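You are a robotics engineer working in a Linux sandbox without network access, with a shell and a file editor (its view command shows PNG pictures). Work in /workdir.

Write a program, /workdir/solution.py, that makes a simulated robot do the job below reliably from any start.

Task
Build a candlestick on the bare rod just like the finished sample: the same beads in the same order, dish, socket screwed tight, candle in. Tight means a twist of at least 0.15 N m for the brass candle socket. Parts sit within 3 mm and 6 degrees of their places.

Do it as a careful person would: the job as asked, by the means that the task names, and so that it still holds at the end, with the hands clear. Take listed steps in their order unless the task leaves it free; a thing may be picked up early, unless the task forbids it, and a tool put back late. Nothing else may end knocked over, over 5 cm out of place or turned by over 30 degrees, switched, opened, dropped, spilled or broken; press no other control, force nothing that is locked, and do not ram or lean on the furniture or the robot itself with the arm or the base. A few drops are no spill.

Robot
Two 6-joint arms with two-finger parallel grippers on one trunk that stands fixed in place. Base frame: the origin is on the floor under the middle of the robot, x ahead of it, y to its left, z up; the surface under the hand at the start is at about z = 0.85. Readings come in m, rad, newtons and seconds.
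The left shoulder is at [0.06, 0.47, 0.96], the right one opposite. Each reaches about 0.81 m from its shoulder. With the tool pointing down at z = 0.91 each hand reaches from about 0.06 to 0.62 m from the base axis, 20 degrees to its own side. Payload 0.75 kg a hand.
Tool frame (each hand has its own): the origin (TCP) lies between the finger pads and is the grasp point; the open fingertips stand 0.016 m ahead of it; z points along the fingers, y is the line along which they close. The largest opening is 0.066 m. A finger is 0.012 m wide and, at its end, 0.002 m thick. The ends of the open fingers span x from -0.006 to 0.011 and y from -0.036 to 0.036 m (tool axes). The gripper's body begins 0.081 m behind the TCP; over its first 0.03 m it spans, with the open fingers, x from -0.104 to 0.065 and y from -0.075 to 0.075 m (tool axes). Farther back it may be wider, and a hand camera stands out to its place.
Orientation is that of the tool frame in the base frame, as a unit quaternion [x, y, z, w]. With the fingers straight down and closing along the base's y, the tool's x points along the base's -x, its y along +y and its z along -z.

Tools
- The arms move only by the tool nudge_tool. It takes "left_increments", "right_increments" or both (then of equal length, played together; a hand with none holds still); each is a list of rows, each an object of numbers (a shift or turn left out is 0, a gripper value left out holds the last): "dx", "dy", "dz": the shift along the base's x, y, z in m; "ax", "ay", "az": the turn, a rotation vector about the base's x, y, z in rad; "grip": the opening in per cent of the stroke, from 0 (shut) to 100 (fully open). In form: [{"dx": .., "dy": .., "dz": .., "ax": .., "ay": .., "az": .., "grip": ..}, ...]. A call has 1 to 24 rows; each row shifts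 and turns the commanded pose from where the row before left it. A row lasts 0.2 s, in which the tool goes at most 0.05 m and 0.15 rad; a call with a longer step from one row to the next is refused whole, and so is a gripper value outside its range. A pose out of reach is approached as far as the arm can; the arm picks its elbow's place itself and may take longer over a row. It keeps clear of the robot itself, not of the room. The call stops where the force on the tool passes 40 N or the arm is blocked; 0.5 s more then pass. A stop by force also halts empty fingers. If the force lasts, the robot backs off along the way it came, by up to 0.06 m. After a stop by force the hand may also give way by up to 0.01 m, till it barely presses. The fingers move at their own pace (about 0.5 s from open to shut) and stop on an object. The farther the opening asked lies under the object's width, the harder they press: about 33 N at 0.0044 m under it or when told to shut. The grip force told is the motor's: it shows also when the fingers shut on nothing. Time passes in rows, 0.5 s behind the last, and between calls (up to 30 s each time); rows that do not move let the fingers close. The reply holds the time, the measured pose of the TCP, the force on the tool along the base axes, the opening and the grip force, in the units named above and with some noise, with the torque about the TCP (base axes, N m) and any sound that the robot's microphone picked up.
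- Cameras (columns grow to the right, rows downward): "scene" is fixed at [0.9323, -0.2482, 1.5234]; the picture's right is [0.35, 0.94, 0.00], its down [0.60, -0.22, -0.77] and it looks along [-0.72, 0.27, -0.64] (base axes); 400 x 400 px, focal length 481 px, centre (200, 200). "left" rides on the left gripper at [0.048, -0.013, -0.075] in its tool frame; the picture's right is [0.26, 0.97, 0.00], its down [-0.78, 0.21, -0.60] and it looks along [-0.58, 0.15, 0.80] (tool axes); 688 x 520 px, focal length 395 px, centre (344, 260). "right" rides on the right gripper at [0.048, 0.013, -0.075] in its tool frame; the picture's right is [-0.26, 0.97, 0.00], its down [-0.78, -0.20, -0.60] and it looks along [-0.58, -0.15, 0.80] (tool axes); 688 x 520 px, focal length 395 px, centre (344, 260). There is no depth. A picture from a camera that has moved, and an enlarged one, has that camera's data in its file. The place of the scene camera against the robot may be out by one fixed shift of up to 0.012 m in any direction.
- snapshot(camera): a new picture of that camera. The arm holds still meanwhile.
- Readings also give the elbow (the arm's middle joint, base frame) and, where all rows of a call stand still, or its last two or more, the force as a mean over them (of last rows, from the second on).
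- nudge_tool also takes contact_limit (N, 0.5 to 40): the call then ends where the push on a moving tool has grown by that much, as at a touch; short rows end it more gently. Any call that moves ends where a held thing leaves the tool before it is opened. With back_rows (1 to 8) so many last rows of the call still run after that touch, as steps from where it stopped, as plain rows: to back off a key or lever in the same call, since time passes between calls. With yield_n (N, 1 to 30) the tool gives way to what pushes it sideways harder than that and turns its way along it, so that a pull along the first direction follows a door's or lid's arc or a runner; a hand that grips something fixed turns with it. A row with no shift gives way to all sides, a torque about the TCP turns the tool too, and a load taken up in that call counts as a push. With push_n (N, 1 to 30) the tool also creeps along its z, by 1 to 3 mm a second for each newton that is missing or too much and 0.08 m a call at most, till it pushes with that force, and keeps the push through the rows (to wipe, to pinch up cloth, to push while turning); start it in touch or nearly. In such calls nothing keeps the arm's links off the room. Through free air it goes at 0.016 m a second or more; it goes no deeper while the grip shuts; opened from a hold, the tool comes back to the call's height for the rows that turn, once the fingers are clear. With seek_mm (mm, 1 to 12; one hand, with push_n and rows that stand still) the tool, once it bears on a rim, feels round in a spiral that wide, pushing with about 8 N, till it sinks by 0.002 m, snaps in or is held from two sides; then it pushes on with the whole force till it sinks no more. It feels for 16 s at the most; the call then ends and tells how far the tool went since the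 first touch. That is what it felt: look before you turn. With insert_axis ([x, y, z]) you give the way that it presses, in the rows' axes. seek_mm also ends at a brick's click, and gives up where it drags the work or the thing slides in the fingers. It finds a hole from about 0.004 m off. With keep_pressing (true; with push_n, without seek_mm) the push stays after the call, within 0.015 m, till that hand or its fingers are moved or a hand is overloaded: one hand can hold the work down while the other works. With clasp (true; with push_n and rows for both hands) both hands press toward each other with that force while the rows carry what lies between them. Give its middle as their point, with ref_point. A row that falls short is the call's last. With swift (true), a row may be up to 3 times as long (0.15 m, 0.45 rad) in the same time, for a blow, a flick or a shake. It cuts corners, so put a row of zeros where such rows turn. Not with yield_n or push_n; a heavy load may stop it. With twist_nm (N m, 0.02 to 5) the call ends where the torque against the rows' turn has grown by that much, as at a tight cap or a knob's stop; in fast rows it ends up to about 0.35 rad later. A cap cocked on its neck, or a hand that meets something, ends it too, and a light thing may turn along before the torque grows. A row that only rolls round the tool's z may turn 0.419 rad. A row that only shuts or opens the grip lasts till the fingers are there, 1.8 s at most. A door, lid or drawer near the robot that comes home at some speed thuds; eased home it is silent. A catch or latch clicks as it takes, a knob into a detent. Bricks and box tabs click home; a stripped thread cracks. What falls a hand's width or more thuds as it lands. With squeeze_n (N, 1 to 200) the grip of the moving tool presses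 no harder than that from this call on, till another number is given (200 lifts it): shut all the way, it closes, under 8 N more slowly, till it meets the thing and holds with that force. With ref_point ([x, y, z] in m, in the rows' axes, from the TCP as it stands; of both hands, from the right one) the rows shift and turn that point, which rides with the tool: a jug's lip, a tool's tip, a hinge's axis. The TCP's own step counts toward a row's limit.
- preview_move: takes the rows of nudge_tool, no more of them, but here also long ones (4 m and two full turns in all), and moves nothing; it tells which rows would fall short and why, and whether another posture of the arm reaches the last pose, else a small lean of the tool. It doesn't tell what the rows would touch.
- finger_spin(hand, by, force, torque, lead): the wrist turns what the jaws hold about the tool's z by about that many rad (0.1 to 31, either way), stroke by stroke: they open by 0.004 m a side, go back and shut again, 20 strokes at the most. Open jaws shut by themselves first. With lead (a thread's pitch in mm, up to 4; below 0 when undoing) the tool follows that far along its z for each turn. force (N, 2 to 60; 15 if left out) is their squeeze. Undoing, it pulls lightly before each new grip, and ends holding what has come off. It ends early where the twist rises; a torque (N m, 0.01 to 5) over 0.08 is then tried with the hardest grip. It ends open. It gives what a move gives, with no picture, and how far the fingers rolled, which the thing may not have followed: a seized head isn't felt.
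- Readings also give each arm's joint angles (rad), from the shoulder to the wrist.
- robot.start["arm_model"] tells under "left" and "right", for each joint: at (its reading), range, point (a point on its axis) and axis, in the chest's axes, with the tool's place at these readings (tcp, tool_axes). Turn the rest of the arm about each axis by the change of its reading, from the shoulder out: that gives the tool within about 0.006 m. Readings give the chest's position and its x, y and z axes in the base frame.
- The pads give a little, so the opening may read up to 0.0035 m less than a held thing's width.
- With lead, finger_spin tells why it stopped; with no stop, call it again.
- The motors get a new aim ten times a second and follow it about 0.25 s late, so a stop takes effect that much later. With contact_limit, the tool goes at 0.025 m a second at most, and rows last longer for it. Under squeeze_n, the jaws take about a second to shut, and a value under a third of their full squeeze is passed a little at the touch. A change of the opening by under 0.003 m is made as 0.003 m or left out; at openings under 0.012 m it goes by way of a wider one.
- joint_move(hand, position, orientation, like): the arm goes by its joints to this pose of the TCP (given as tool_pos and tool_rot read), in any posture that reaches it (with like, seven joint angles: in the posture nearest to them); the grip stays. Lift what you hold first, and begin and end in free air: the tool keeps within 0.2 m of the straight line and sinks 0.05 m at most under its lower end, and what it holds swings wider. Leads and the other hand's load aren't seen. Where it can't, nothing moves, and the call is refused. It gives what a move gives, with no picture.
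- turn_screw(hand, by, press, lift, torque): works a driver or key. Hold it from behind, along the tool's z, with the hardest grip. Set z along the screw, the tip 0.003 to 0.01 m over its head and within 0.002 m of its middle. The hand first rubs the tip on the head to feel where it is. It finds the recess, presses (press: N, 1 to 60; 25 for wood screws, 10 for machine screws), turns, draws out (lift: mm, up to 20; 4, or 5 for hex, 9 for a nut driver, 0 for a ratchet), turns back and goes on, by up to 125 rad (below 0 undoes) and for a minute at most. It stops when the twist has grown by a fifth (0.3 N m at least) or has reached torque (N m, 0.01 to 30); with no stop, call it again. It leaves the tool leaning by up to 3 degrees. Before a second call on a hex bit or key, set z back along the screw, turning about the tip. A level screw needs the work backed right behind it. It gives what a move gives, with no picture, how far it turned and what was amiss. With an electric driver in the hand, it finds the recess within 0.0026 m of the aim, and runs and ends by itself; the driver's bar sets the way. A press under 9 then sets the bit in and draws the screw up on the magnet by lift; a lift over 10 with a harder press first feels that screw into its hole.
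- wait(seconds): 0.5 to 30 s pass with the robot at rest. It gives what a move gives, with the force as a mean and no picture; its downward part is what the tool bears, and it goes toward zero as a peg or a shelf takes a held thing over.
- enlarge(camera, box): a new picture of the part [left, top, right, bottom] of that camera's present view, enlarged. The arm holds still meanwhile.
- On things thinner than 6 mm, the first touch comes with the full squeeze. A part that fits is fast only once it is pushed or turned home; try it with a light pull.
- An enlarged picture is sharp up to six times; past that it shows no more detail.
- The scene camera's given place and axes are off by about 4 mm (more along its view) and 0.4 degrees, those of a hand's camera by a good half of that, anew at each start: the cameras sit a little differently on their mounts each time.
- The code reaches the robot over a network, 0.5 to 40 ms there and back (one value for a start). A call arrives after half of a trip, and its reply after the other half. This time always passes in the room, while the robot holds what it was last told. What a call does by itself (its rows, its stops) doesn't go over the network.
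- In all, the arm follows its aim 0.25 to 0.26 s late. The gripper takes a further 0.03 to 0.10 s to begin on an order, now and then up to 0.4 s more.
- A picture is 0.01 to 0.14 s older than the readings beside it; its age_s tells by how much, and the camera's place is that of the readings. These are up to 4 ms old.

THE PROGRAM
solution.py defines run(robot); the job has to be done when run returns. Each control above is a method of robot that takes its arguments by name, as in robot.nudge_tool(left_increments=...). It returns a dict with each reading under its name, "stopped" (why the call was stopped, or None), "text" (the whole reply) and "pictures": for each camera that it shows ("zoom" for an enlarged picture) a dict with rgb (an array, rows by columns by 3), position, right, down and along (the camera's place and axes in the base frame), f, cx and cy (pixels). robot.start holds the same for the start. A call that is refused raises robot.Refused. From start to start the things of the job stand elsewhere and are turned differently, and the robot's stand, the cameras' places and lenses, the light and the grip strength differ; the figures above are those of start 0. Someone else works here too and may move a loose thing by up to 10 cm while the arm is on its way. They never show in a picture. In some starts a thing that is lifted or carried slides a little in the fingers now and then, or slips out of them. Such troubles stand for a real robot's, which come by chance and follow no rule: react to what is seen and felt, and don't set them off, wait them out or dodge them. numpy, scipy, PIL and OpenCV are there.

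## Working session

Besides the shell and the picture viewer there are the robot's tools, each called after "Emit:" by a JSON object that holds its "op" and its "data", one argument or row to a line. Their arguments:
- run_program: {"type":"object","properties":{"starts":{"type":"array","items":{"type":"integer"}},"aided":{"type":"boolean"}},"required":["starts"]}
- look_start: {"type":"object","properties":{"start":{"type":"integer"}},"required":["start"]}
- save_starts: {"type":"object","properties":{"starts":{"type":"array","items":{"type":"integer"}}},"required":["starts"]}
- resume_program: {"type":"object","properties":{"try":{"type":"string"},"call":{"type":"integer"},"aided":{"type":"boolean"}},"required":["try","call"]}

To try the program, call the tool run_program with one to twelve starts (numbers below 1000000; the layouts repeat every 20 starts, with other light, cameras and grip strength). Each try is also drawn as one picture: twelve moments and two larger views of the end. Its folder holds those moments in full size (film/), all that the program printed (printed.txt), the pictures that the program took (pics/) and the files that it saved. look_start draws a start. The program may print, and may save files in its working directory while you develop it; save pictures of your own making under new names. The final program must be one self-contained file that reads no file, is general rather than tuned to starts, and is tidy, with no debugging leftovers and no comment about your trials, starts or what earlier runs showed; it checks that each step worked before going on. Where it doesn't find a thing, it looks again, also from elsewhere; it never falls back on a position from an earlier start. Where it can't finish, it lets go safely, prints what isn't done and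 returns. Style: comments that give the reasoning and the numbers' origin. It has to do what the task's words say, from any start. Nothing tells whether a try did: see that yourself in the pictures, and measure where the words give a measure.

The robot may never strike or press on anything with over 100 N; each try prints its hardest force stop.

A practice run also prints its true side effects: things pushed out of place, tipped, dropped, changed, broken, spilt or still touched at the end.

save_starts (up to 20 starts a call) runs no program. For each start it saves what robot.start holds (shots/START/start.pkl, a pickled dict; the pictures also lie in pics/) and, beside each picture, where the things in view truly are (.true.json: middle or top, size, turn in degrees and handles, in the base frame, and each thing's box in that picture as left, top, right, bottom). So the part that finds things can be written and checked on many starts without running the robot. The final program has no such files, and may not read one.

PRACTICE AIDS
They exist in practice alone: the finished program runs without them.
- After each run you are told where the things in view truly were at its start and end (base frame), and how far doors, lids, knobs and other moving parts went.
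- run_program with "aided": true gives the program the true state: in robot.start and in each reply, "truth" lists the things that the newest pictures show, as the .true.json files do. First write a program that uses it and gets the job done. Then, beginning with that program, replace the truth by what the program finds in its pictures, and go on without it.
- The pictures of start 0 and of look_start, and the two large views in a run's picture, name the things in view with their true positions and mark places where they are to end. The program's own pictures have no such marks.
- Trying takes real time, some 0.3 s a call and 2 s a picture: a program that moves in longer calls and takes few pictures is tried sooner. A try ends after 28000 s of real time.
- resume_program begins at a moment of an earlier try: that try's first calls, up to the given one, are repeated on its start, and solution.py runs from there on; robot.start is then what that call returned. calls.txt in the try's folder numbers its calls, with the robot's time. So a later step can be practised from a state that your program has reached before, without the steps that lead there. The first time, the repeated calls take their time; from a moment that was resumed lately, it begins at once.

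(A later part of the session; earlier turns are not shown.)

```bash
cd /workdir && sed -n 1,430p src/p6_job.py
```

```text
# ----------------------------------------------------------------------------------------
# The job.
# ----------------------------------------------------------------------------------------

# Out of the fixed camera's way, with the fingertips higher than the sample.
PARK = {"left": np.array([0.21, 0.36, 1.14, -0.4, 0]), "right": np.array([0.23, -0.38, 1.14, 0.4, 0])}
FINGER_FRONT = 0.0093           # the fingertips reach this far along the tool's x
# Yaws that are tried, against the arm's own heading: at the candlestick, and among the things on the table.
SWINGS, TURNS = np.arange(-1.35, 1.36, 0.15), np.arange(-3, 3.01, 0.1)
# A grip is named by the hand's tilt when the part is upright. The first suits best; more tilt
# reaches farther. A toppled candle or socket needs the hand nearly level, or has to be turned round first.
GRIPS = (0.6, 0.45, 0.3, 0.7, 0.8)
TOPPLED_GRIPS = (1.1, 1.25, 1.4, 1.55, 1.9, 2.2, -1.0, -1.3)
STEEP_GRIPS = (0.15, 0, -0.15, -0.3)        # only to get a part out from between tall things
TIGHT = 0.15                    # N m, as the task asks
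# The foot turns along at about that twist, so one hand holds it down (N). The other presses only to
# follow the thread, since that uses up its fingers' hold (11 to 18 N); alone it has to press more.
FOOT_PRESS, THREAD_PRESS, LONE_PRESS = 12, 2.5, 4
FOOT_JAWS = 0.05                # two fingertips this far apart keep the foot from spinning about them
BODY = 0.081                    # the gripper's body begins this far behind the TCP

# A way to take a thing off the table; its shape tells where the fingers close on it.
Take = collections.namedtuple("Take", "merit pose arm grip shape")


def hold_offset(shape, tilt):
    """Where the TCP lies from an upright part's middle: ahead and up.

    The fingers meet a round part on an upright line, and cover most of it when their lowest
    corner lies on that line. They keep 1.8 mm over the table.
    """
    x = FINGER_FRONT * np.clip(tilt / 0.5, 0, 1)
    lowest = TIP * np.cos(tilt) + FINGER_FRONT * np.maximum(np.sin(tilt), 0)
    return x * np.cos(tilt) - TIP * np.sin(tilt), lowest + max(0.0018, shape.grip - 0.007) - shape.height / 2


def holding(shape, centre, yaw, tilt):
    """The poses in which the hand holds an upright part whose middle is at `centre`."""
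    yaw, tilt = np.broadcast_arrays(yaw, tilt)
    ahead, up = hold_offset(shape, tilt)
    x, y = ahead * np.cos(yaw) - shape.aside * np.sin(yaw), ahead * np.sin(yaw) + shape.aside * np.cos(yaw)
    return np.stack([centre[0] + x, centre[1] + y, centre[2] + up, yaw, tilt], -1)


def grasps(arm, thing, grip, shape):
    """The poses in which an arm could take a thing off the table with this grip."""
    if thing.upright():
        return holding(shape, thing.centre, arm.heading(thing.centre) + TURNS, grip)
    poses = []
    for axis, sense in itertools.product([thing.axis, -thing.axis][:1 + shape.reversible], (1, -1)):
        lean = angle(axis, UP)
        if thing.kind in BEADS and lean < 1.7:      # set down within 0.45 rad of upright, a bead rights itself
            lean = min(lean, 1.25)
        yaw, tilt = arm.facing(thing.centre, np.arctan2(sense * axis[1], sense * axis[0])), grip - sense * lean
        middle = thing.centre + (shape.grip - shape.height / 2) * axis
        poses.append(np.r_[middle - tool_axes(yaw, tilt) @ [0.004, 0, TIP - 0.007], yaw, tilt])    # 7 mm past its axis
    return np.array(poses)


def moved(poses, back=0.0, up=0.0, away=0.0):
    """Poses drawn back along the fingers, lifted, and drawn away on the level."""
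    poses = np.array(poses, float)
    yaw, tilt = poses[..., 3], poses[..., 4]
    level = away + back * np.sin(tilt)
    poses[..., :3] += np.stack([-level * np.cos(yaw), -level * np.sin(yaw), up + back * np.cos(tilt)], -1)
    return poses


def place_and_axes(pose):
    return pose[:3], tool_axes(pose[3], pose[4])


def hover_gap(shape, tilt):
    """The gap under a held part at which both cameras see the rod's tip 8 mm clear of it."""
    ahead, up = hold_offset(shape, tilt)
    x, _, z = CAMERA_PLACE["left"]
    behind, above = x * np.cos(tilt) - z * np.sin(tilt) - ahead, up - x * np.sin(tilt) - z * np.cos(tilt)
    r, height = shape.profile.T
    hidden = np.max((above - height) * behind / (behind - r)) - above - shape.height / 2
    hidden_from_afar = np.max(0.85 * r - height) - shape.height / 2     # as seen from 40 degrees above
    return 0.008 + max(hidden, hidden_from_afar)


def at_socket(centre, yaw, tilt):
    """The poses for screwing: no table is in the way, so tilted fingers can reach up to 5 mm deeper."""
    return moved(holding(SHAPES["socket"], centre, yaw, tilt), away=-0.001 - 0.004 * min(tilt / 0.6, 1))


def on_foot(centre, yaws):
    """The poses in which the fingertips rest on the foot, midway between its rim and the lowest bead.

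    At a tilt of 0.95 the gripper's body passes the dish, and its camera the table, by over 15 mm.
    """
    tilts = np.full(len(yaws), 0.95)
    tips = np.c_[centre[0] - 0.035 * np.cos(yaws), centre[1] - 0.035 * np.sin(yaws), 0 * yaws + TABLE + 0.019]
    return np.c_[tips - tool_axes(yaws, tilts) @ [FINGER_FRONT, 0, TIP], yaws, tilts]


def best_of(takes, at_goal):
    """The take that does best at both ends of the way, or None; `at_goal` gives its merit at the far one."""
    takes = [take._replace(merit=take.merit + at_goal(take.arm, take.grip, take.shape)) for take in takes]
    return max((take for take in takes if take.merit > -np.inf), key=lambda take: take.merit, default=None)


def name_of(kind):
    return kind + " bead" if kind in BEADS else kind


def jaw_width(shape):
    """The opening in which a part has 10 mm on each side, as far as the hand opens."""
    return min(OPEN, shape.width + 0.02)


def holds(arm, shape):
    """Whether the opening suits the part; it may read 3.5 mm less than the part's width."""
    return -0.005 < arm.width - shape.width < 0.002


class Gauge:
    """Tells from the wrist's readings how hard the socket resists.

    They hold the joints' friction, which is the same at the same place of each stroke.
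    """

    NOISE = 0.028               # N m, the scatter of readings while nothing resists
    BEARING, PROOF = 0.02, TIGHT + 0.01     # the friction itself is known to about 0.01 N m

    def __init__(self):
        self.readings = []      # of the present stroke: the angle in it, and the reading
        self.idle = []          # the same, from strokes in which nothing resisted

    def twist(self):
        """The twist that is sure: the best mean of a run of readings, less three times its noise."""
        if not self.idle:
            return 0
        twists = [reading - np.mean([idle for at, idle in self.idle if abs(at - place) < 0.5])
                  for place, reading in self.readings]
        self.twists = twists  #DEV
        return max(np.mean(twists[i:j]) - 3 * self.NOISE / np.sqrt(j - i)
                   for i, j in itertools.combinations(range(len(twists) + 1), 2))


class Job:
    def __init__(self, robot):
        self.robot, self.room = robot, Room(robot)
        self.arms = self.room.arms
        self.parked = []
        self.to_do = ["beads", "dish", "socket", "candle"]
        self.failures = 0       # how often a held part has failed to go on
        self.twist = None       # the least that the socket has been tightened with

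    # --- getting about

    def move(self, arm, goal):
        """Goes over the rod if possible, since the candlestick may be moved while the hand is on its way.

        At 0.12 m/s the arm strays by up to 8 mm; a narrower way is taken slowly, and only if there is no other.
        """
        below = TIP + 0.01 if arm.load is None else 0.008 + np.max(-(arm.load.points() @ arm.R.T)[:, 2])
        for least, floor in itertools.product((0.008, 0.003), (ROD_TOP + below, TABLE + 0.09)):
            way = find_way(arm, arm.pose(), goal, cloud_of(arm), self.room.obstacles(), floor, least)
            if way is not None:
                self.parked = [other for other in self.parked if other is not arm]
                return travel(arm, way, step=3 * least)
            log("   no way over", floor, least)  #DEV
        raise Setback("there is no free way")

    def go(self, arm, goal):
        if arm.other is not self.room.steadier:
            self.park(arm.other)
        self.move(arm, goal)

    def park(self, arm):
        if arm not in self.parked:
            self.move(arm, PARK[arm.name])
            self.parked.append(arm)

    def clear_view(self):
        """Nothing is known yet, so the hands rise over everything before they draw back."""
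        for arm in self.arms:
            here = arm.pose()
            travel(arm, [here, np.r_[here[:2], 1.15, here[3:]], PARK[arm.name]])
        self.parked = list(self.arms)

    def free_poses(self, arm, z, swing, tilt):
        """Poses at a height with room all round; `swing` is the hand's yaw against the arm's."""
        places = grid(np.arange(0.16, 0.5, 0.02), np.arange(-0.44, 0.45, 0.02), [z])
        poses = np.c_[places, arm.heading(places) + swing, np.full(len(places), tilt)]
        poses = poses[reach_margin(arm, poses) > 0.015]
        return poses[clearance(arm, poses, hand_points(OPEN), self.room.obstacles()) > 0.035]

    # --- looking

    def views(self):
        """Views of the table, ever more troublesome: the fixed camera's, then the hands' from above."""
        yield self.room.overview()
        for arm in self.arms:
            self.park(arm)
        yield self.room.overview()
        unseen = grid(np.arange(0.2, 0.65, 0.03), np.arange(-0.55, 0.56, 0.03), [TABLE])
        for arm, swing in itertools.product(self.arms, (0, 0.7, -0.7)):
            poses = self.free_poses(arm, SAMPLE_TOP + 0.035, swing, 0.15)
            if len(poses):
                seen, distance = arm.would_see(poses, unseen)
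                best = np.argmax(np.sum(seen / distance, axis=1))
                unseen = unseen[~seen[best] | (distance[best] > 0.4)]
                self.go(arm, poses[best])
                yield arm.look()

    def find_foot(self, level, other):
        for view in self.views():
            foot = self.room.find_foot(view, level, other)
            if foot:
                return foot
        raise GiveUp("a candlestick can't be found")

    def survey(self):
        self.room.sample = self.find_foot(STACK_TOP, None)
        self.room.foot = self.find_foot(FOOT_TOP, self.room.sample)
        self.room.survey()

    def locate(self, kind):
        """Finds where a part has got to: True on the candlestick, False on the table."""
        if any(self.room.shows_seated(arm.look(), kind) for arm in self.arms if arm not in self.parked):
            return True
        for count, view in enumerate(self.views()):
            if self.room.shows_seated(view, kind):
                return True
            if count and self.room.find_part(view, kind, fallen=True):      # in the first, a hand may hide it
                return False
        raise GiveUp("the %s can't be found" % name_of(kind))

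    def learn_errors(self, arm):
        """Looks at the beads from poses that differ in every joint, to find the arm's errors."""
        been = []
        for z, swing, tilt in ((1.08, 0, 0), (1.06, -0.7, 0.3), (0.98, -0.5, 0.6), (1.06, 0.1, 0.6),
                               (0.99, 0.7, 0.3), (0.98, 0.3, 0)):
            poses = self.free_poses(arm, z, swing, tilt)
            beads = [thing.centre for thing in self.room.things.values() if thing.kind in BEADS]
            seen, distance = arm.would_see(poses, np.array(beads))
            merit = np.sqrt(np.sum(seen * np.minimum(1, 0.2 / distance), axis=1))
            for pose in been:
                merit -= 0.5 * np.exp(-np.sum((poses - pose)[:, :2] ** 2, axis=1) / 0.1 ** 2)
            been.append(poses[np.argmax(merit)])
            self.go(arm, been[-1])
            self.room.observe(arm.look(), BEADS)
            log("cal", arm.name, been[-1] * 1e3, "miss", np.median(MISS.get(arm.name, 0)).round(2), arm.errors[:6] * 1e3)  #DEV
        arm.calibrated = self.room.scene.calibrated = True

    def read_order(self, foot):
        """The beads on a candlestick, read from the side by the nearer hand."""
        points = np.array([np.r_[foot.centre[:2], z] for z in np.linspace(FOOT_TOP, STACK_TOP, 8)])
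        arm = min(self.arms, key=lambda arm: flat(arm.shoulder - foot.centre))
        for swing in (0, 0.4, -0.4):
            poses = np.vstack([self.free_poses(arm, z, swing, 0.65) for z in (0.98, 1.01)])
            seen, distance = arm.would_see(poses, points)
            self.go(arm, poses[np.argmax(seen.sum(axis=1) - 10 * np.abs(distance.mean(axis=1) - 0.22))])
            order = read_beads(arm.look(), foot.centre)
            log("order", order)  #DEV
            if order:
                return order
        raise Setback("the order of the beads can't be read")

    # --- choosing arm and posture

    def best_pose(self, arm, stages, cloud, others, least_reach):
        """Of some moves, each given by its stages, the merit and first pose of that with the most room."""
        reach = np.min([reach_margin(arm, stage) for stage in stages], axis=0)
        gap = np.where(reach > least_reach, 1.0, 0.0)
        for stage in stages:
            left = gap > 0.003      # that much room covers the calibration's error
            if left.any():
                gap[left] = np.minimum(gap[left], clearance(arm, stage[left], cloud, others))
        swing = np.abs(stages[0][:, 3] - arm.heading(stages[0]))
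        # 15 mm of room and 30 mm of spare reach are plenty.
        merit = np.minimum(gap / 0.015, 1) + 0.5 * np.minimum(reach / 0.03, 1) - 0.2 * swing
        merit[gap <= 0.003] = -np.inf
        return merit.max(), stages[0][np.argmax(merit)]

    def at_table(self, thing, arm, grip, shape):
        """The merit and the pose with which an arm can take a thing, or set it down."""
        poses = grasps(arm, thing, grip, shape)
        poses = poses[(poses[:, 4] > -0.5) & (poses[:, 4] < 0.85)]      # else the gripper's body nears the table
        if not len(poses):
            return -np.inf, None
        stages = [moved(poses, back=back) for back in (0, 0.015, 0.03, 0.05)] + [moved(poses, up=0.04)]
        return self.best_pose(arm, stages, hand_points(jaw_width(shape)), self.room.obstacles(without=thing), 0.006)

    def at_rod(self, arm, kind, grip):
        """The merit and the pose from which an arm can put a part on the candlestick."""
        room, shape = self.room, SHAPES[kind]
        if not -0.1 < grip < 1.7:
            return -np.inf, None
        poses = holding(shape, room.top() + shape.height / 2 * UP, arm.heading(room.top()) + SWINGS, grip)
        low = moved(poses, up=-self.depth_for(kind, grip))
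        stages = [moved(poses, up=hover_gap(shape, grip) + 0.005), low, moved(low, away=0.05)]
        return self.best_pose(arm, stages, hand_points(jaw_width(shape)), room.obstacles(without=room.foot), 0.01)

    def depth_for(self, kind, grip):
        """How far below the top the hand takes a part: to its seat, or till the rod nears the palm."""
        shape = SHAPES[kind]
        seat = self.room.top()[2] - self.room.seat(kind)[2] + shape.height / 2
        # A level hand has the rod beside its palm, but its camera hangs toward the table.
        palm = (BODY - 0.012) / np.cos(grip) if grip < 0.9 else 0.05
        return min(seat, palm + hold_offset(shape, grip)[1] + shape.height / 2)

    def takes(self, thing, relay=False):
        """The ways to take a thing off the table; one that has failed on it counts less, and twice not at all."""
        grips = GRIPS + (STEEP_GRIPS * relay if thing.upright() else TOPPLED_GRIPS)
        shapes = [thing.shape] + DISH_BY_WALL * (relay and thing.kind == "dish" and thing.upright())
        for way in itertools.product(self.arms, grips, shapes):
            (merit, pose), (_, grip, shape), failed = self.at_table(thing, *way), way, thing.tried.count(way)
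            if merit > -np.inf and failed < 2:
                yield Take(merit - abs(grip - GRIPS[0]) - 0.5 * (abs(shape.side) + failed), pose, *way)

    def free_places(self, kind, upright):
        """Where a part could be put down: between the places at which things have stood, central ones first."""
        shape = SHAPES[kind]
        places = grid(np.arange(0.2, 0.6, 0.025), np.arange(-0.4, 0.4, 0.025), [TABLE + 0.005])
        places = places[[cv2.pointPolygonTest(self.room.ground, tuple(place[:2]), True) > 0.005 for place in places]]
        room_needed = 0.025 + (shape.radius if upright else np.hypot(*shape.profile.T).max())
        places = places[gap_to(places[:, None], self.room.obstacles(without=self.room.things.get(kind))) > room_needed]
        return [Thing(kind, np.r_[x, y, shape.rest(axis)], axis)
                for x, y, _ in sorted(places, key=lambda place: abs(place[1]) + 0.5 * place[0])
                for axis in ([UP] if upright else toppled_axes(shape)[:12:2])]

    def relay(self, kind, at_rod):
        """Puts a part where an arm that reaches the candlestick can take it; a bead is stood up as well."""
        thing = self.room.things.pop(kind)
        takes, options = list(self.takes(thing, relay=True)), []
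        for place in self.free_places(kind, thing.upright() or kind in BEADS) if takes else []:
            first = best_of(takes, lambda *way: self.at_table(place, *way)[0])
            second = first and best_of(self.takes(place), at_rod)
            options += [(first.merit + second.merit, place, first)] if second else []
            if len(options) == 12:
                break
        if not options:         # it may be something else that looks like it, so the search goes on elsewhere
            self.room.missed += [thing, thing]
            raise Setback("no hand can bring the %s to the rod" % name_of(kind))
        self.room.things[kind] = thing
        _, place, take = max(options, key=lambda option: option[0])
        log("relay", kind, place.centre * 1e3, take.grip, take.shape.side)  #DEV
        self.pick_up(thing, take)
        self.set_down(take.arm, place, self.at_table(place, *take[2:])[1])
        self.locate(kind)       # it may have rocked or rolled

    # --- picking up and setting down

    def reach_to(self, arm, pose, near):
        """Moves straight to a pose, and makes sure that nothing has held the hand back."""
        arm.straight(*place_and_axes(pose), step=0.008)
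        arm.settle(*place_and_axes(pose), near=near, height=near)
        if np.linalg.norm(arm.p - pose[:3]) > near + 0.003:
            raise Setback("something is in the hand's way")

    def pick_up(self, thing, take):
        kind, (_, planned, arm, grip, shape) = thing.kind, take
        thing.tried.append((arm, grip, shape))
        self.go(arm, moved(planned, back=0.05))
        view = arm.look()
        fits = self.room.observe(view, LOOSE)
        log("pick", kind, arm.name, "yaw %.2f tilt %.2f" % tuple(planned[3:]), thing.centre * 1e3, kind in fits and ((fits[kind].centre - thing.centre) * 1e3, round(fits[kind].merit, 2)), len(fits), "miss", np.median(MISS[arm.name]).round(2))  #DEV
        if kind not in fits:
            self.room.missed.append(self.room.things.pop(kind))
        if thing.unsure and (kind not in fits or fits[kind].merit < 0.8):
            self.room.find_part(view, kind, fallen=True)
        if self.room.things.get(kind) is not thing:
            raise Setback("it isn't where it was")
        if self.room.check() > 0.008 or self.room.things.get(kind) is not thing:
            raise Setback("things have been moved")
        arm.grip(jaw_width(shape))
        goal = min(grasps(arm, thing, grip, shape), key=lambda pose: np.abs(pose - planned)[3:].sum())
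        for back, near in ((0.03, 0.002), (0.006, 0.0015), (0, 0.001)):
            self.reach_to(arm, moved(goal, back=back), near)
        arm.grip(0, squeeze_n=15)
        arm.rest()
        log("   width %.1f" % (arm.width * 1e3), "of %.1f" % (shape.width * 1e3), (arm.p - goal[:3]) * 1e3)  #DEV
        del self.room.things[kind]
        if not holds(arm, shape):
            raise Setback("the fingers missed it")
        x, _, z = arm.R.T @ (thing.centre - arm.p)      # the closing fingers have drawn it to their middle
        arm.load = Thing(kind, (x, -shape.aside, z), tool_axes(0, grip).T @ UP)
        arm.load.shape = shape
        arm.straight(arm.p + 0.04 * UP, step=0.01)

    def fetch(self, kind):
        """Takes a part from the table; returns the arm that holds it."""
        at_rod = functools.cache(lambda arm, grip, _: self.at_rod(arm, kind, grip)[0])
        for _ in range(3):
            thing = self.room.things[kind]
            take = best_of(self.takes(thing), at_rod)
            if take and (thing.upright() or kind not in BEADS):     # a toppled bead hides its hole
                self.pick_up(thing, take)
                return take.arm
            self.relay(kind, at_rod)
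        raise Setback("it is out of reach")

    def set_down(self, arm, place, pose):
        self.go(arm, moved(pose, up=0.04))
        if place.kind in ("candle", "socket"):  # tall parts have to come down straight
            with contextlib.suppress(Setback):
                self.see_load(arm)
        axis = place.axis * np.sign(place.axis @ arm.R @ arm.load.axis)
        for gap in (0.015, 0.004):
            self.carry(arm, place.centre + gap * UP, axis, near=0.002)
        arm.sink(arm.p[2] - self.carrying(arm, place.centre, axis)[0][2] + 0.001)
        x, y, _ = arm.p + arm.R @ arm.load.centre
        self.room.things[place.kind] = Thing(place.kind, (x, y, place.centre[2]), place.axis)
        self.let_go(arm, back=0.05)

    def put_away(self, arm):
        """Sets the load down wherever there is most room for it."""
        grip = arm.grip_tilt()
        places = self.free_places(arm.load.kind, upright=-0.5 < grip < 0.85)
        options = [(*self.at_table(place, arm, grip, arm.load.shape), place) for place in places]
        merit, pose, place = max(options, key=lambda option: option[0], default=(-np.inf, None, None))
        if merit == -np.inf:
            raise Setback("there is no room to put it down")
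        self.set_down(arm, place, pose)

    def let_go(self, arm, **retreat):
        arm.grip(jaw_width(arm.load.shape))
        arm.load = None
        arm.straight(*place_and_axes(moved(arm.pose(), **retreat)), step=0.01)

    # --- putting on the rod

    def fit_load(self, arm, view, shift=0.006, lean=0.12):
```

```bash
cd /workdir && sed -n 431,830p src/p6_job.py; cat src/p7_run.py
```

```text
        """The held part's pose in a view. The fingers hide none of it from their own camera."""
        if view.camera is arm:
            view.free[:] = 1
        return fit_part(view, arm.load.kind, arm.p + arm.R @ arm.load.centre, arm.R @ arm.load.axis, shift, lean, shift)

    def see_load(self, arm):
        """Measures how the part sits in the fingers; returns the view and the fit."""
        view = arm.look()
        if not holds(arm, arm.load.shape):
            raise Setback("it has slipped out")
        fit = self.fit_load(arm, view)
        if fit.support < 0.7:       # it may have slid or swung farther
            fit = max(fit, self.fit_load(arm, view, 0.015, 0.4), key=lambda fit: fit.support)
        log("   load sup %.2f" % fit.support, (arm.R.T @ (fit.centre - arm.p) - arm.load.centre) * 1e3, "lean %.3f" % angle(arm.R.T @ fit.axis, arm.load.axis))  #DEV
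        if fit.support < 0.5:
            raise Setback("it can't be made out in the fingers")
        arm.load.centre, arm.load.axis = arm.R.T @ (fit.centre - arm.p), arm.R.T @ fit.axis
        return view, fit

    def aim(self, arm):
        """Measures the held part against the candlestick's top; returns where that is for this arm, or None.

        Each camera sees both, so its own errors drop out; one supplies the depth that the other lacks.
        """
        room, load = self.room, arm.load
        view, part = self.see_load(arm)
        view.block(arm.p + load.points() @ arm.R.T, 3)
        pairs = [(part, room.fit_top(view, room.top()))]
        top = pairs[0][1].centre if pairs[0][1].support > 0.55 else room.top()
        both = np.vstack([column(*top[:2], 0.03, part.centre[2] + 0.03, FOOT_TOP), arm.p + load.points() @ arm.R.T])
        view = room.hide_arms(room.scene.look_at(both))
        part = self.fit_load(arm, view, 0.002, 0.03)
        view.block(arm.p + load.points() @ arm.R.T, 3)
        pairs.append((part, room.fit_top(view, top)))
        for a, b in pairs: log("   part sup %.2f seen %.2f" % (a.support, a.seen), "top sup %.2f seen %.2f" % (b.support, b.seen), (b.centre - room.top()) * 1e3, np.sqrt(np.diag(b.doubt))[:3] * 1e3, "d", (a.centre - b.centre) * 1e3)  #DEV
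        held = pairs[0][0].centre
        pairs = [(a, b) for a, b in pairs if min(a.support, b.support) > 0.55 and b.seen > 0.25]
        if not any(b.seen > 0.33 for _, b in pairs):
            return None
        # Where it was last seen counts too, as good to 2 mm: the candle hides the socket from the hand.
        top = held - fuse([a.centre - b.centre for a, b in pairs] + [held - room.top()],
                          [(a.doubt + b.doubt)[:3, :3] for a, b in pairs] + [0.002 ** 2 * np.eye(3)])
        log("   top", (top - room.top()) * 1e3)  #DEV
        room.foot.centre[:2] = top[:2]
        return top

    def check_foot(self):
        room = self.room
        foot = room.follow_foot(room.overview(), room.foot, room.level(), room.sample)
        if flat(foot.centre - room.foot.centre) > 0.008:
            raise Lost("the candlestick has been moved")

    def sight(self, arm, over):
        """Aims with the load's middle at `over`, or farther back and aside where hand and load hide the top.

        From there the top lies well inside the hand's picture, and clear of the widest load.
        """
        for aside in ((0, 0), (-0.04, 0.035), (-0.04, -0.035)):
            here, place = arm.pose(), over + about(2, arm.pose()[3]) @ np.r_[aside, 0]
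            if any(aside):
                self.check_foot()
                way = between([here, np.r_[self.carrying(arm, place)[0], here[3:]]], 0.012)
                gaps = clearance(arm, way, cloud_of(arm), self.room.obstacles(without=self.room.foot))
                log("   aside", aside, "gap %.3f reach %.3f" % (gaps.min(), reach_margin(arm, way).min()))  #DEV
                if min(gaps.min(), reach_margin(arm, way).min()) < 0.008:
                    continue
            self.carry(arm, place, near=0.003)
            top = self.aim(arm)
            if top is not None:
                return top
        raise Lost("the candlestick isn't where it was")

    def carrying(self, arm, centre, axis=UP):
        """The tool's pose at which its load has this middle and axis."""
        R = turn(np.cross(arm.R @ arm.load.axis, axis)) @ arm.R
        return centre - R @ arm.load.centre, R

    def carry(self, arm, centre, axis=UP, near=None):
        """Brings the load's middle straight to a place; returns how far it stays above."""
        p, R = self.carrying(arm, centre, axis)
        arm.straight(p, R, step=0.004)
        if near:
            arm.settle(p, R, near=near, height=near)
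        if not holds(arm, arm.load.shape):
            raise Setback("it has slipped out")
        return arm.p[2] - p[2]

    def enter(self, arm, touching, depth):
        """Lowers the load from just over the place at which it touches; tells whether it goes in.

        The joints stick and slip by a millimetre or two. A part that comes down beside its
        hole rests there lightly, and drops in as it is slid toward the middle.
        """
        for gap in (0.016, 0.007):
            self.carry(arm, touching + gap * UP)
        p, R = self.carrying(arm, touching)
        arm.line_up(p, R)
        log("   lined up", (arm.p - p) * 1e3)  #DEV
        for step in range(6):
            if step % 2:
                arm.adjust((p - arm.p) * [1, 1, 0], np.zeros(3), upright=0.1, shoulder=False)
            else:
                arm.sink(np.clip(arm.p[2] - p[2], 0, 0.02) + (0.005 if step == 0 else 0.003))
            log("   enter", step, (arm.p - p) * 1e3)  #DEV
            if arm.p[2] < p[2] - depth:
                return True
        return False

    def lower(self, arm, touching, last):
        """Takes a load that has gone in down to the depth `last`, or till it sticks; returns its depth."""
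        for depth in np.linspace(0.005, last, int((last - 0.005) / 0.018) + 2)[1:]:
            lag = self.carry(arm, touching - depth * UP)
            log("   depth %.0f lag %.1f" % (depth * 1e3, lag * 1e3), arm.force)  #DEV
            if lag > 0.008:
                break
        return depth - lag

    def mount(self, arm):
        """Puts the load on the rod, or into the socket, and lets go."""
        room, shape, kind, grip = self.room, arm.load.shape, arm.load.kind, arm.grip_tilt()
        half, gap = shape.height / 2 * UP, hover_gap(shape, grip) * UP
        merit, pose = self.at_rod(arm, kind, grip)
        if merit == -np.inf or shape.side:
            self.put_away(arm)
            raise Setback("it can't be put on with this grip")
        self.go(arm, pose)
        # If two tries fail, the cameras err: it feels about, first along their line of sight.
        for aside in ((0, 0), (0, 0), (1, 0), (-1, 0), (0, 1), (0, -1)):
            touching = self.sight(arm, room.top() + half + gap) + half + about(2, pose[3]) @ np.r_[aside, 0] * 0.0025
            if self.enter(arm, touching, 0.0025 if kind == "socket" else 0.003):
                break
        else:
            raise Setback("it doesn't go on")
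        self.check_foot()       # it would have sunk just as well if the candlestick had been taken from under it
        if kind == "socket":
            self.start_thread(arm, touching)
        elif self.lower(arm, touching, self.depth_for(kind, grip) - 0.002) < 0.005:
            raise Setback("it sticks")
        if kind == "candle":
            arm.sink(0.004)
            arm.press(7)
            log("   candle", (arm.p + arm.R @ arm.load.centre - touching) * 1e3, arm.force)  #DEV
            arm.press(0)
        self.let_go(arm, away=0.05)

    # --- screwing

    def swing_range(self, arm, centre, tilt):
        """How far to either side of the arm's own heading the hand can go round the socket."""
        ends, cloud = [], hand_points(jaw_width(SHAPES["socket"]))
        for side in (1, -1):
            swings = side * np.arange(0, 1.45, 0.1)
            poses = at_socket(centre, arm.heading(centre) + swings, tilt)
            gaps = clearance(arm, poses, cloud, self.room.obstacles(without=self.room.foot))
            free = (reach_margin(arm, poses) > 0.015) & (gaps > 0.015)
            ends.append(swings[max(np.cumprod(free).sum() - 1, 0)])
        return ends

    def go_round(self, arm, centre, tilt, swing):
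        """Takes the open hand round the socket's axis."""
        turned = wrap(arm.heading(centre) + swing - arm.pose()[3])
        poses = at_socket(centre, arm.pose()[3] + np.linspace(0, turned, int(abs(turned) / 0.14) + 2)[1:], tilt)
        arm.through(poses[:, :3], tool_axes(poses[:, 3], poses[:, 4]))

    def stroke(self, arm, centre, angles):
        """The joint angles that turn the hand clockwise by these angles about an upright axis.

        They are played as they are. Steering by the readings would fight the thread, and
        tip or lift the candlestick. An upright hand only rolls, so that no other joint jolts it.
        """
        R = about(2, -angles)
        plan = np.unwrap(arm.read_joints(centre + R @ (arm.p - centre), R @ arm.R), axis=0)
        return plan if abs(arm.pose()[4]) > 0.07 else np.outer(angles, np.eye(6)[5])

    def start_thread(self, arm, touching):
        """A first part of a turn, so that the socket is caught before it is let go."""
        centre = arm.p + arm.R @ arm.load.centre
        angle = arm.pose()[3] - arm.heading(centre) - self.swing_range(arm, centre, arm.pose()[4])[1]
        plan = self.stroke(arm, centre, np.arange(0, max(angle, 0.1) + 0.05, 0.1))
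        arm.press(THREAD_PRESS)
        arm.follow(plan[1:] - plan[0], 0.003, bound=True)
        depth = touching[2] - self.see_load(arm)[1].centre[2]       # it may have slid in the fingers instead
        log("   socket depth %.1f" % (depth * 1e3), "turned %.1f" % angle, arm.force)  #DEV
        arm.press(0)
        if depth < 0.002:
            raise Setback("the thread doesn't take")
        self.room.socket_level = SOCKET_LOOSE

    def see_socket(self, arm, guess):
        """Measures where the socket is on the rod, in a narrow search and a wide one."""
        view = arm.look()
        fits = [fit_part(view, "socket", guess, UP, (off, off, off / 2), 0.006, 1.5 * off) for off in (0.003, 0.008)]
        fit = max(fits, key=lambda fit: fit.support)
        log("  socket sup %.2f seen %.2f" % (fit.support, fit.seen), (fit.centre - guess) * 1e3, fit.centre * 1e3)  #DEV
        if fit.support < 0.55:
            raise Lost("the socket isn't where it was")
        self.room.foot.centre[:2] = fit.centre[:2]
        self.room.socket_level = np.clip(fit.centre[2] - SHAPES["socket"].height / 2, SOCKET_HOME, SOCKET_LOOSE)
        return fit.centre

    def turn_socket(self, arm, centre, angle, step, gauge, enough=np.inf):
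        """One stroke, with a reading after each step, till the twist is `enough`; tells whether it came to bear.

        Fingers that slip round the socket soon roll off it, and would drag it along.
        """
        angles = np.linspace(0, angle, 3 * round(angle / step) + 1)     # three rows a step
        plan, width = self.stroke(arm, centre, angles), arm.width
        gauge.readings = []
        row = []  #DEV
        for at in range(3, len(plan), 3):
            arm.follow(plan[at - 2:at + 1] - plan[at - 3], step / 100, bound=True)
            gauge.readings.append((angles[at], arm.twist))
            slipping = arm.width < width - 0.0006       # the reading moves in steps of up to 0.4 mm
            gauge.twist(); row.append((100 * (gauge.twists[-1] if gauge.idle else arm.twist), arm.force[2]))  #DEV
            if slipping or gauge.twist() > enough:
                break
        log("  twist/Fz", " | ".join(" ".join("%.0f" % x for x in c) for c in zip(*row)), "sure %.3f" % gauge.twist(), "slipping" * bool(slipping))  #DEV
        self.st("  end", arm, centre, arm.pose()[4])  #DEV
        return slipping or gauge.twist() > gauge.BEARING

    def tighten(self, arm, centre, tilt, first, last):
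        """Turns stroke by stroke till two of them prove the socket tight; returns its place, and the surest twist."""
        room, shape, gauge = self.room, SHAPES["socket"], Gauge()
        self.go_round(arm, centre, tilt, first)
        self.turn_socket(arm, centre, first - last, 0.3, gauge)     # open fingers show the joints' own friction
        twists = []             # of the strokes since it began to bear
        for _ in range(int(50 / (first - last)) + 12):              # six turns are 38 rad; the rest is for slip
            if not twists:
                gauge.idle += gauge.readings
            self.go_round(arm, centre, tilt, first)
            centre = self.see_socket(arm, centre)
            low = room.socket_level < SOCKET_HOME + 0.0018          # the camera's height is good to about 1 mm
            arm.settle(*place_and_axes(at_socket(centre, arm.heading(centre) + first, tilt)), near=0.001, height=0.0015)
            arm.grip(0, squeeze_n=200)
            if not holds(arm, shape):
                raise Setback("the fingers missed the socket")
            in_hand = arm.R.T @ (centre - arm.p)
            if not (twists and room.steadier):
                arm.press(THREAD_PRESS if room.steadier else LONE_PRESS)
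            if twists:          # short, slow strokes with many readings, and all of the fingers' hold for the twist
                bears = self.turn_socket(arm, centre, min(0.5, first - last), 0.04, gauge, gauge.PROOF)
            else:
                enough = gauge.BEARING if low else np.inf
                bears = self.turn_socket(arm, centre, first - last, 0.3, gauge, enough) and low
            centre = np.r_[(arm.p + arm.R @ in_hand)[:2], centre[2]]
            if arm.push:
                arm.press(0)
            arm.grip(jaw_width(shape))
            twists = twists + [gauge.twist()] if bears else []
            # It is tight 0.5 rad after it begins to bear; weak fingers slip, and need several grips for that.
            if sum(twist > gauge.PROOF for twist in twists) == 2 or len(twists) > 9:
                return centre, max(twists)
        raise Setback("the socket doesn't come to bear")

    def steady(self, arm):
        """Has a hand hold the foot down, if it can get at it."""
        room = self.room
        poses = on_foot(room.foot.centre, arm.heading(room.foot.centre) + SWINGS)
        stages = [moved(poses, back=back) for back in (0, 0.03, 0.06)]
        merit, pose = self.best_pose(arm, stages, hand_points(FOOT_JAWS), room.obstacles(without=room.foot), 0.006)
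        log("steady", arm.name, "merit %.2f swing %.2f" % (merit, pose[3] - arm.heading(pose)))  #DEV
        if merit == -np.inf:
            return
        self.go(arm, moved(pose, back=0.06))
        arm.grip(FOOT_JAWS)
        if room.check() > 0.008:
            raise Setback("things have been moved")
        for back in (0.02, 0):
            self.reach_to(arm, moved(pose, back=back, up=0.005), 0.002)
        arm.sink(arm.p[2] - pose[2] + 0.001)
        log("   touch", (arm.p - pose[:3]) * 1e3, arm.force)  #DEV
        arm.press(FOOT_PRESS)
        log("   pressed", (arm.p - pose[:3]) * 1e3, arm.force); self.st("   ", arm, room.seat("socket"), 0)  #DEV
        if np.linalg.norm(arm.p - pose[:3]) > 0.009:    # beside the foot they would sink by 19 mm
            raise Setback("the fingers missed the foot")
        room.steadier = arm

    def screwing_posture(self, arms):
        """The arm and tilt that give the longest stroke, and its ends. An upright hand turns most truly."""
        postures = [(arm, tilt, self.swing_range(arm, self.room.seat("socket"), tilt))
                    for arm in arms for tilt in np.arange(0, 0.8, 0.15)]
        return max(postures, key=lambda posture: np.ptp(posture[2]) - 1.5 * posture[1])

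    def screw(self):
        """One hand holds the foot while the other screws the socket home."""
        room, shape = self.room, SHAPES["socket"]
        arm = self.screwing_posture(self.arms)[0]
        self.steady(arm.other)
        _, tilt, (first, last) = self.screwing_posture([arm])
        log("screw", arm.name, "tilt %.2f" % tilt, "%.1f %.1f" % (first, last))  #DEV
        if first - last < 0.4:
            raise GiveUp("no hand can turn the socket")
        centre, retreat = room.seat("socket"), {"away": 0.04} if tilt > 0.4 else {"back": 0.04}
        self.go(arm, moved(at_socket(centre, arm.heading(centre), tilt), **retreat))
        arm.grip(jaw_width(shape))
        centre = self.see_socket(arm, centre)
        self.reach_to(arm, at_socket(centre, arm.heading(centre), tilt), 0.002)
        centre, twist = self.tighten(arm, centre, tilt, first, last)
        self.see_socket(arm, centre)
        arm.straight(*place_and_axes(moved(arm.pose(), **retreat)), step=0.01)
        if room.steadier:
            log("   steadier", room.steadier.p * 1e3, room.steadier.force)  #DEV
            self.back_off(room.steadier)
        log("SCREWED %.3f level %.1f" % (twist, (room.socket_level - SOCKET_HOME) * 1e3))  #DEV
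        if room.socket_level > SOCKET_HOME + 0.0018:
            raise Setback("the socket doesn't go down")
        # The sure twist lies up to 0.05 N m under the true one, so less than this can't be tight.
        if twist < TIGHT - 0.05:
            raise Setback("the socket doesn't get tight")
        room.socket_level, self.twist = SOCKET_HOME, twist

    # --- the steps, and what to do when one fails

    def holder(self):
        return next((arm for arm in self.arms if arm.load), None)

    def back_off(self, arm):
        """Gets a hand clear from wherever it has been left."""
        if arm is self.room.steadier:           # the other hand is above it, and goes first
            self.park(arm.other)
            self.room.steadier = None
        arm.rest()
        if arm.push:
            arm.press(0)
        at_rod = flat(arm.p - self.room.foot.centre) < 0.035 if self.room.foot else False
        if arm.load and holds(arm, arm.load.shape):
            lowest = np.min((arm.p + arm.load.points() @ arm.R.T)[:, 2])
            lift = (self.room.top()[2] if at_rod else TABLE + 0.02) + 0.015 - lowest
            if lift > 0:
                arm.straight(arm.p + lift * UP, step=0.005)
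            return
        arm.load = None
        arm.grip(min(OPEN, arm.width + 0.02) if arm.width > 0.005 else 0.04)
        if at_rod or arm.p[2] < TABLE + 0.05:
            level = at_rod and (arm.pose()[4] > 0.4 or arm.p[2] < ROD_TOP)
            arm.straight(*place_and_axes(moved(arm.pose(), **{"away" if level else "back": 0.05})), step=0.01)

    def clear_hands(self):
        for arm in sorted(self.arms, key=lambda arm: arm is self.room.steadier):
            for _ in range(3 * (arm not in self.parked)):
                with contextlib.suppress(Setback):
                    self.back_off(arm)
                    break

    def persist(self, step, *arguments, tries=3):
        """Does a step, and begins it anew after a setback."""
        lost = False
        for _ in range(tries):
            try:
                if lost:
                    self.room.foot = self.find_foot(self.room.level(), self.room.sample)
                return step(*arguments)
            except Setback as setback:
                log("SETBACK", step.__name__, arguments[:1], setback, self.robot.n)  #DEV
                print("Setback: %s." % setback)
                reason, lost = str(setback), isinstance(setback, Lost)
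                self.clear_hands()
        raise GiveUp(reason)

    def put_on(self, kind):
        """Brings a part to its place from wherever it is, and sees that it sits there."""
        room = self.room
        room.check()
        if self.holder():
            self.failures += 1
            if self.failures % 3 == 0:          # a new grip may do better
                self.put_away(self.holder())
        if self.holder() or kind in room.things or not self.locate(kind):
            room.built = [other for other in room.built if other != kind]
            self.mount(self.holder() or self.fetch(kind))
            if not self.locate(kind):
                raise Setback("it has fallen off")
        if kind not in room.built:
            room.built.append(kind)
        if kind == "socket":
            self.screw()
        log("DONE", kind, self.robot.n, self.robot.clock)  #DEV

    def build(self):
        self.persist(self.clear_view)
        self.persist(self.survey)
        for arm in self.arms[::-1]:
            self.persist(self.learn_errors, arm)
        self.persist(self.survey)
        self.to_do = self.persist(self.read_order, self.room.sample) + self.to_do[1:]
        for kind in self.to_do:                 # a part that isn't known can't be kept clear of
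            if kind not in self.room.things:
                self.persist(self.locate, kind)
        while self.to_do:
            self.persist(self.put_on, self.to_do[0], tries=10)
            print("The %s is in place." % name_of(self.to_do.pop(0)))

    def wind_up(self):
        """Puts down what is still held, and takes the hands out of the way."""
        for arm in sorted(self.arms, key=lambda arm: arm.load is None):
            with contextlib.suppress(GiveUp):
                if arm.load:
                    self.persist(self.put_away, arm)
            with contextlib.suppress(GiveUp):
                self.persist(self.park, arm)


def run(robot):
    job = Job(robot)
    try:
        job.build()
    except Exception as reason:         # whatever has gone wrong, the hands have to come clear
        import traceback; log(traceback.format_exc())  #DEV
        print("Stopped: %s. Not done: %s." % (reason, ", ".join(map(name_of, job.to_do))))
        job.clear_hands()
    job.wind_up()
    if job.twist and job.twist >= TIGHT:
        print("The socket is tight: at least %.3f N m." % job.twist)
    elif job.twist:
        print("Not confirmed: the socket is as tight as the fingers can turn it; only %.3f N m are sure." % job.twist)
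```

```bash
cd /workdir && cat dev/k7.py dev/replay.py dev/e19.py dev/e16.py dev/log.py dev/rec.py; cat dev/sum.sh; ls runs | tail -40
```

```text
exec(open('/workdir/dev/replay.py').read().split("if __name__")[0])
d='/workdir/runs/035_start49'; m=module(d)
se=m.search; ims=[]
def f(view,kind,*a):
    r=se(view,kind,*a)
    if kind=='dish' and r and r[0].centre[0]>.3:
        fit=r[0]; print(m.RP.file[-14:],fit.centre*1e3,'sup %.2f seen %.2f merit %.2f'%(fit.support,fit.seen,fit.merit),np.ravel(m.match(view,kind,fit.centre[None],fit.axis))*100)
        im=(np.clip(view.rgb,0,1)*255*(.5+.5*view.free[...,None])).astype(np.uint8); X,N,S=m.model_edges(view,m.SHAPES[kind],fit.centre,fit.axis,True)
        for u in view.project(X): cv2.circle(im,tuple(u.round().astype(int)),1,(255,0,0),-1)
        ims.append(cv2.resize(np.vstack([im,np.repeat((view.like('dish')*255).astype(np.uint8)[...,None],3,2)]),(400,800)))
    return r
m.search=f
job=play(d,m)
cv2.imwrite('/workdir/dev/m.png',np.hstack(ims[-5:])[...,::-1])
"""Replays a recorded try through the solution.py saved with it."""
import sys,glob,json,pickle,os,types,copy
import numpy as np,cv2
np.set_printoptions(precision=1,suppress=True,linewidth=220)
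class End(BaseException): pass
class Replay:
    class Refused(Exception): pass
    def __init__(s,d,stop=None):
        s.d=d; D=pickle.load(open(d+'/log.pkl','rb')); s.L=D['log']; s.start=D['start']; s.i=0; s.stop=stop
        fs=sorted(glob.glob(d+'/pics/*.png'),key=lambda f:int(os.path.basename(f).split('_')[0]))
        s.fs=[f for f in fs if int(os.path.basename(f).split('_')[0])>0]; s.k=0; s.file=None
    def __getattr__(s,name):
        def g(**k):
            if s.i>=len(s.L) or s.i==s.stop: raise End()
            r=dict(s.L[s.i]); s.i+=1
            if r['call']!=name: print('DIVERGED',s.i,r['call'],name); raise End()
            if name in('snapshot','enlarge'):
                r['pictures']={}
                for c,p in r['pics'].items():
                    s.file=s.fs[s.k]; s.k+=1; assert s.file.endswith(c+'.png'),(s.file,c,s.i)
                    r['pictures'][c]=dict(p,rgb=cv2.imread(s.file)[...,::-1].copy())
            return r
        return g
def module(d):
    m=types.ModuleType('sol'); sys.modules['sol']=m
    exec(compile(open(d+'/solution.py').read(),d+'/solution.py','exec'),m.__dict__); return m
def play(d,m,stop=None):
    r=Replay(d,stop); rec=m.Rec(r); m.RP=r; m.REC=rec
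    job=m.JOB=m.Job(rec)
    try: job.build()
    except End: pass
    except Exception as e: print('EXC',repr(e))
    return job
if __name__=='__main__':
    d='/workdir/runs/'+sys.argv[1]; m=module(d); play(d,m)
    old=open(d+'/log.txt').read().split('\n'); n=0
    for a,b in zip(m.LOG,old):
        if a!=b: print(a);print(b);break
        n+=1
    print(n,len(old),m.RP.i,len(m.RP.L))
# Forces relays with the rare grasps.
def _build(self):
    self.persist(self.clear_view); self.persist(self.survey)
    for arm in self.arms[::-1]: self.persist(self.learn_errors, arm)
    self.persist(self.survey)
    takes=Job.takes; global TURNS; full=TURNS
    tests=[('dish',0.6,1,0),('dish',0.15,-1,0),('dish',0.8,-1,0),('dish',-0.3,1,0),('dish',0.3,1,2),('dish',-0.15,0,0),('orange',-0.3,0,0),('green',0.3,0,2.2),('teal',0.45,0,2.2),('yellow',0,0,0),('socket',-0.3,0,0),('candle',0,0,0)]
    for kind,grip,side,sw in tests:
        def forced(s,thing,relay=False):
            global TURNS
            if relay: TURNS=full[np.abs(full)>=sw]
            r=[t for t in takes(s,thing,relay) if not relay or (t.grip==grip and t.shape.side==side)]
            TURNS=full; return r
        Job.takes=forced
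        log('TEST',kind,grip,side,sw,self.robot.n)
        try:
            if kind not in self.room.things: self.locate(kind)
            self.relay(kind,functools.cache(lambda arm,grip,_:self.at_rod(arm,kind,grip)[0]))
            t=self.robot.truth.get(kind); log('RESULT',self.room.things[kind].centre*1e3,t and (t['centre'],t['tilt']))
        except Setback as e:
            log('RESULT setback',e); self.clear_hands(); self.room.missed=[]
            if self.holder(): self.persist(self.put_away,self.holder())
    self.to_do=[]
Job.build=_build
_run=run
def run(robot):
    import traceback,time
    robot=Rec(robot); t0=time.time()
    try: _run(robot)
    except Exception: log(traceback.format_exc()); print('EXC')
    finally:
        log('real %.0f s cpu %.0f'%(time.time()-t0,time.process_time()))
        robot.save(); open('log.txt','w').write('\n'.join(LOG))


# ---- development only
LOG=[]
def log(*a):
    with np.printoptions(precision=1,suppress=True,linewidth=200):
        LOG.append(' '.join(str(x) for x in a))
MISS={}
def log_misses(camera,own,miss):
    MISS[getattr(camera,'name','scene')]=np.linalg.norm(miss,axis=1)
def _st(self,n,a,centre,tilt):
    T=self.robot.truth; s,f=T.get('socket'),T.get('foot')
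    e=a.p-at_socket(centre,a.pose()[3],tilt)[:3]
    log(n,e*1e3,'Fz %.0f T %.2f w %.1f'%(a.force[2],a.twist,a.width*1e3),*(() if s is None else (s['centre'],f['yaw'],f['tilt'],(s['yaw']-f['yaw'])%360)))
Job.st=_st


# ---- development only: records every call
import pickle as _pk
class Rec:
    def __init__(s,r):
        s._r=r; s.start=r.start; s.Refused=r.Refused; s.log=[]; s.truth={}; s.n=0; s._t(r.start); s.clock=0
    def _t(s,r):
        K={'teal':'teal','yellow':'yellow','green':'green','blue':'blue ball','purple':'purple','red':'red ring','pink':'pink','black':'black disc','orange':'orange','dish':'drip dish','socket':'socket','candle':'cream candle','foot':'candlestick foot','sample':'sample','block':'candle block'}
        for t in r.get('truth') or []:
            for k,n in K.items():
                if n in t['name'] and 'centre' in t: s.truth[k]=t
            if 'cup' in t['name']: s.truth['cup%d'%round(t['centre'][1]*20)]=t
    def __getattr__(s,name):
        f=getattr(s._r,name)
        def g(**k):
            r=f(**k); s._t(r); s.n+=1; s.clock=r.get('clock',s.clock)
            d={a:b for a,b in r.items() if a!='pictures'}; d.update(call=name,args=k,n=s.n)
            if r.get('pictures'): d['pics']={c:{a:b for a,b in p.items() if a!='rgb'} for c,p in r['pictures'].items()}
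            s.log.append(d); return r
        return g
    def save(s,**k): _pk.dump(dict(log=s.log,start=s.start,**k),open('log.pkl','wb'))
def _register():
    import sys,types
    m=types.ModuleType('sol'); m.__dict__.update(globals()); sys.modules['sol']=m
    for v in list(globals().values()):
        if isinstance(v,type) and v.__module__==__name__: v.__module__='sol'
def checkpoint(job,name):
    _register()
    class P(_pk.Pickler):
        def persistent_id(s,o): return 'robot' if isinstance(o,Rec) else None
    with open('ckpt_%s.pkl'%name,'wb') as f: P(f).dump((job,job.robot.n,job.robot.truth))
    log('CHECKPOINT',name,'call',job.robot.n)
def restore(robot,path):
    _register()
    class U(_pk.Unpickler):
        def persistent_load(s,o): return robot
    job,robot.n,t=U(open(path,'rb')).load(); robot.truth={**t,**robot.truth}
    return job
#!/bin/bash
for d in /workdir/runs/$1_*; do echo -n "== $(basename $d): "; grep -E "SETBACK|DONE|^real|Error|^<run_path>.*GiveUp|relay|no way|^screw|SCREWED" $d/log.txt | sed -E 's/DONE ([a-z]{2})[a-z]* .*/\1/; s/SETBACK put_on/SB/' | tr '\n' ';' | cut -c1-1100; echo; grep -E "Stopped|Not conf|EXC" $d/printed.txt; done
025_start9
026_start1
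026_start12
026_start15
026_start18
026_start3
026_start4
027_start0
027_start13
027_start5
027_start9
028_start0
028_start13
028_start16
028_start7
028_start9
029_start18
029_start22
029_start25
029_start3
029_start4
029_start6
030_start1040
030_start10949
030_start2141
030_start3242
030_start4343
030_start5444
030_start6545
030_start7646
030_start8747
030_start9848
034_start20010
034_start403
034_start49
034_start56
034_start8747
035_start18
035_start49
035_start56
```

```bash
cd /workdir && OMP_NUM_THREADS=1 timeout 400 python3 dev/k7.py 2>&1 | tail -20; grep -n "find dish\|TEST\|RESULT" runs/035_start49/log.txt | head -40
```

```text
s/020_zoom.png [430.6 212.1 854.1] sup 0.94 seen 1.00 merit 0.94 [90.2  0.  13.7]
s/082_left.png [429.5 203.7 854.1] sup 0.65 seen 0.92 merit 0.65 [77.5  0.3 47.3]
s/109_zoom.png [426.  173.9 854.1] sup 0.61 seen 1.00 merit 0.61 [98.8  0.  43.7]
s/115_left.png [429.2 170.5 854.1] sup 0.93 seen 0.77 merit 0.93 [85.6  0.1 49.5]
s/142_zoom.png [424.9 180.3 854.1] sup 0.35 seen 1.00 merit 0.35 [98.6  0.  39.1]
EXC KeyError('dish')
14:  find dish [430.6 212.1 854.1] [  0.   0. 100.] merit 0.94
31:TEST dish 0.6 1 0 66
38:  find dish [426.  173.9 854.1] [  0.   0. 100.] merit 0.61
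39:  find dish [154.5 218.4 854.1] [  0.   0. 100.] merit 0.17
40:  find dish [154.2 369.7 854.1] [  0.   0. 100.] merit 0.20
41:RESULT [426.  173.9 854.1] ([0.437, 0.168, 0.855], 0)
42:TEST dish 0.15 -1 0 94
49:  find dish [424.9 180.3 854.1] [  0.   0. 100.] merit 0.35
50:  find dish [154.6 219.  854.1] [  0.   0. 100.] merit 0.17
51:  find dish [153.6 368.4 854.1] [  0.   0. 100.] merit 0.21
58:    t=self.robot.truth.get(kind); log('RESULT',self.room.things[kind].centre*1e3,t and (t['centre'],t['tilt']))
```

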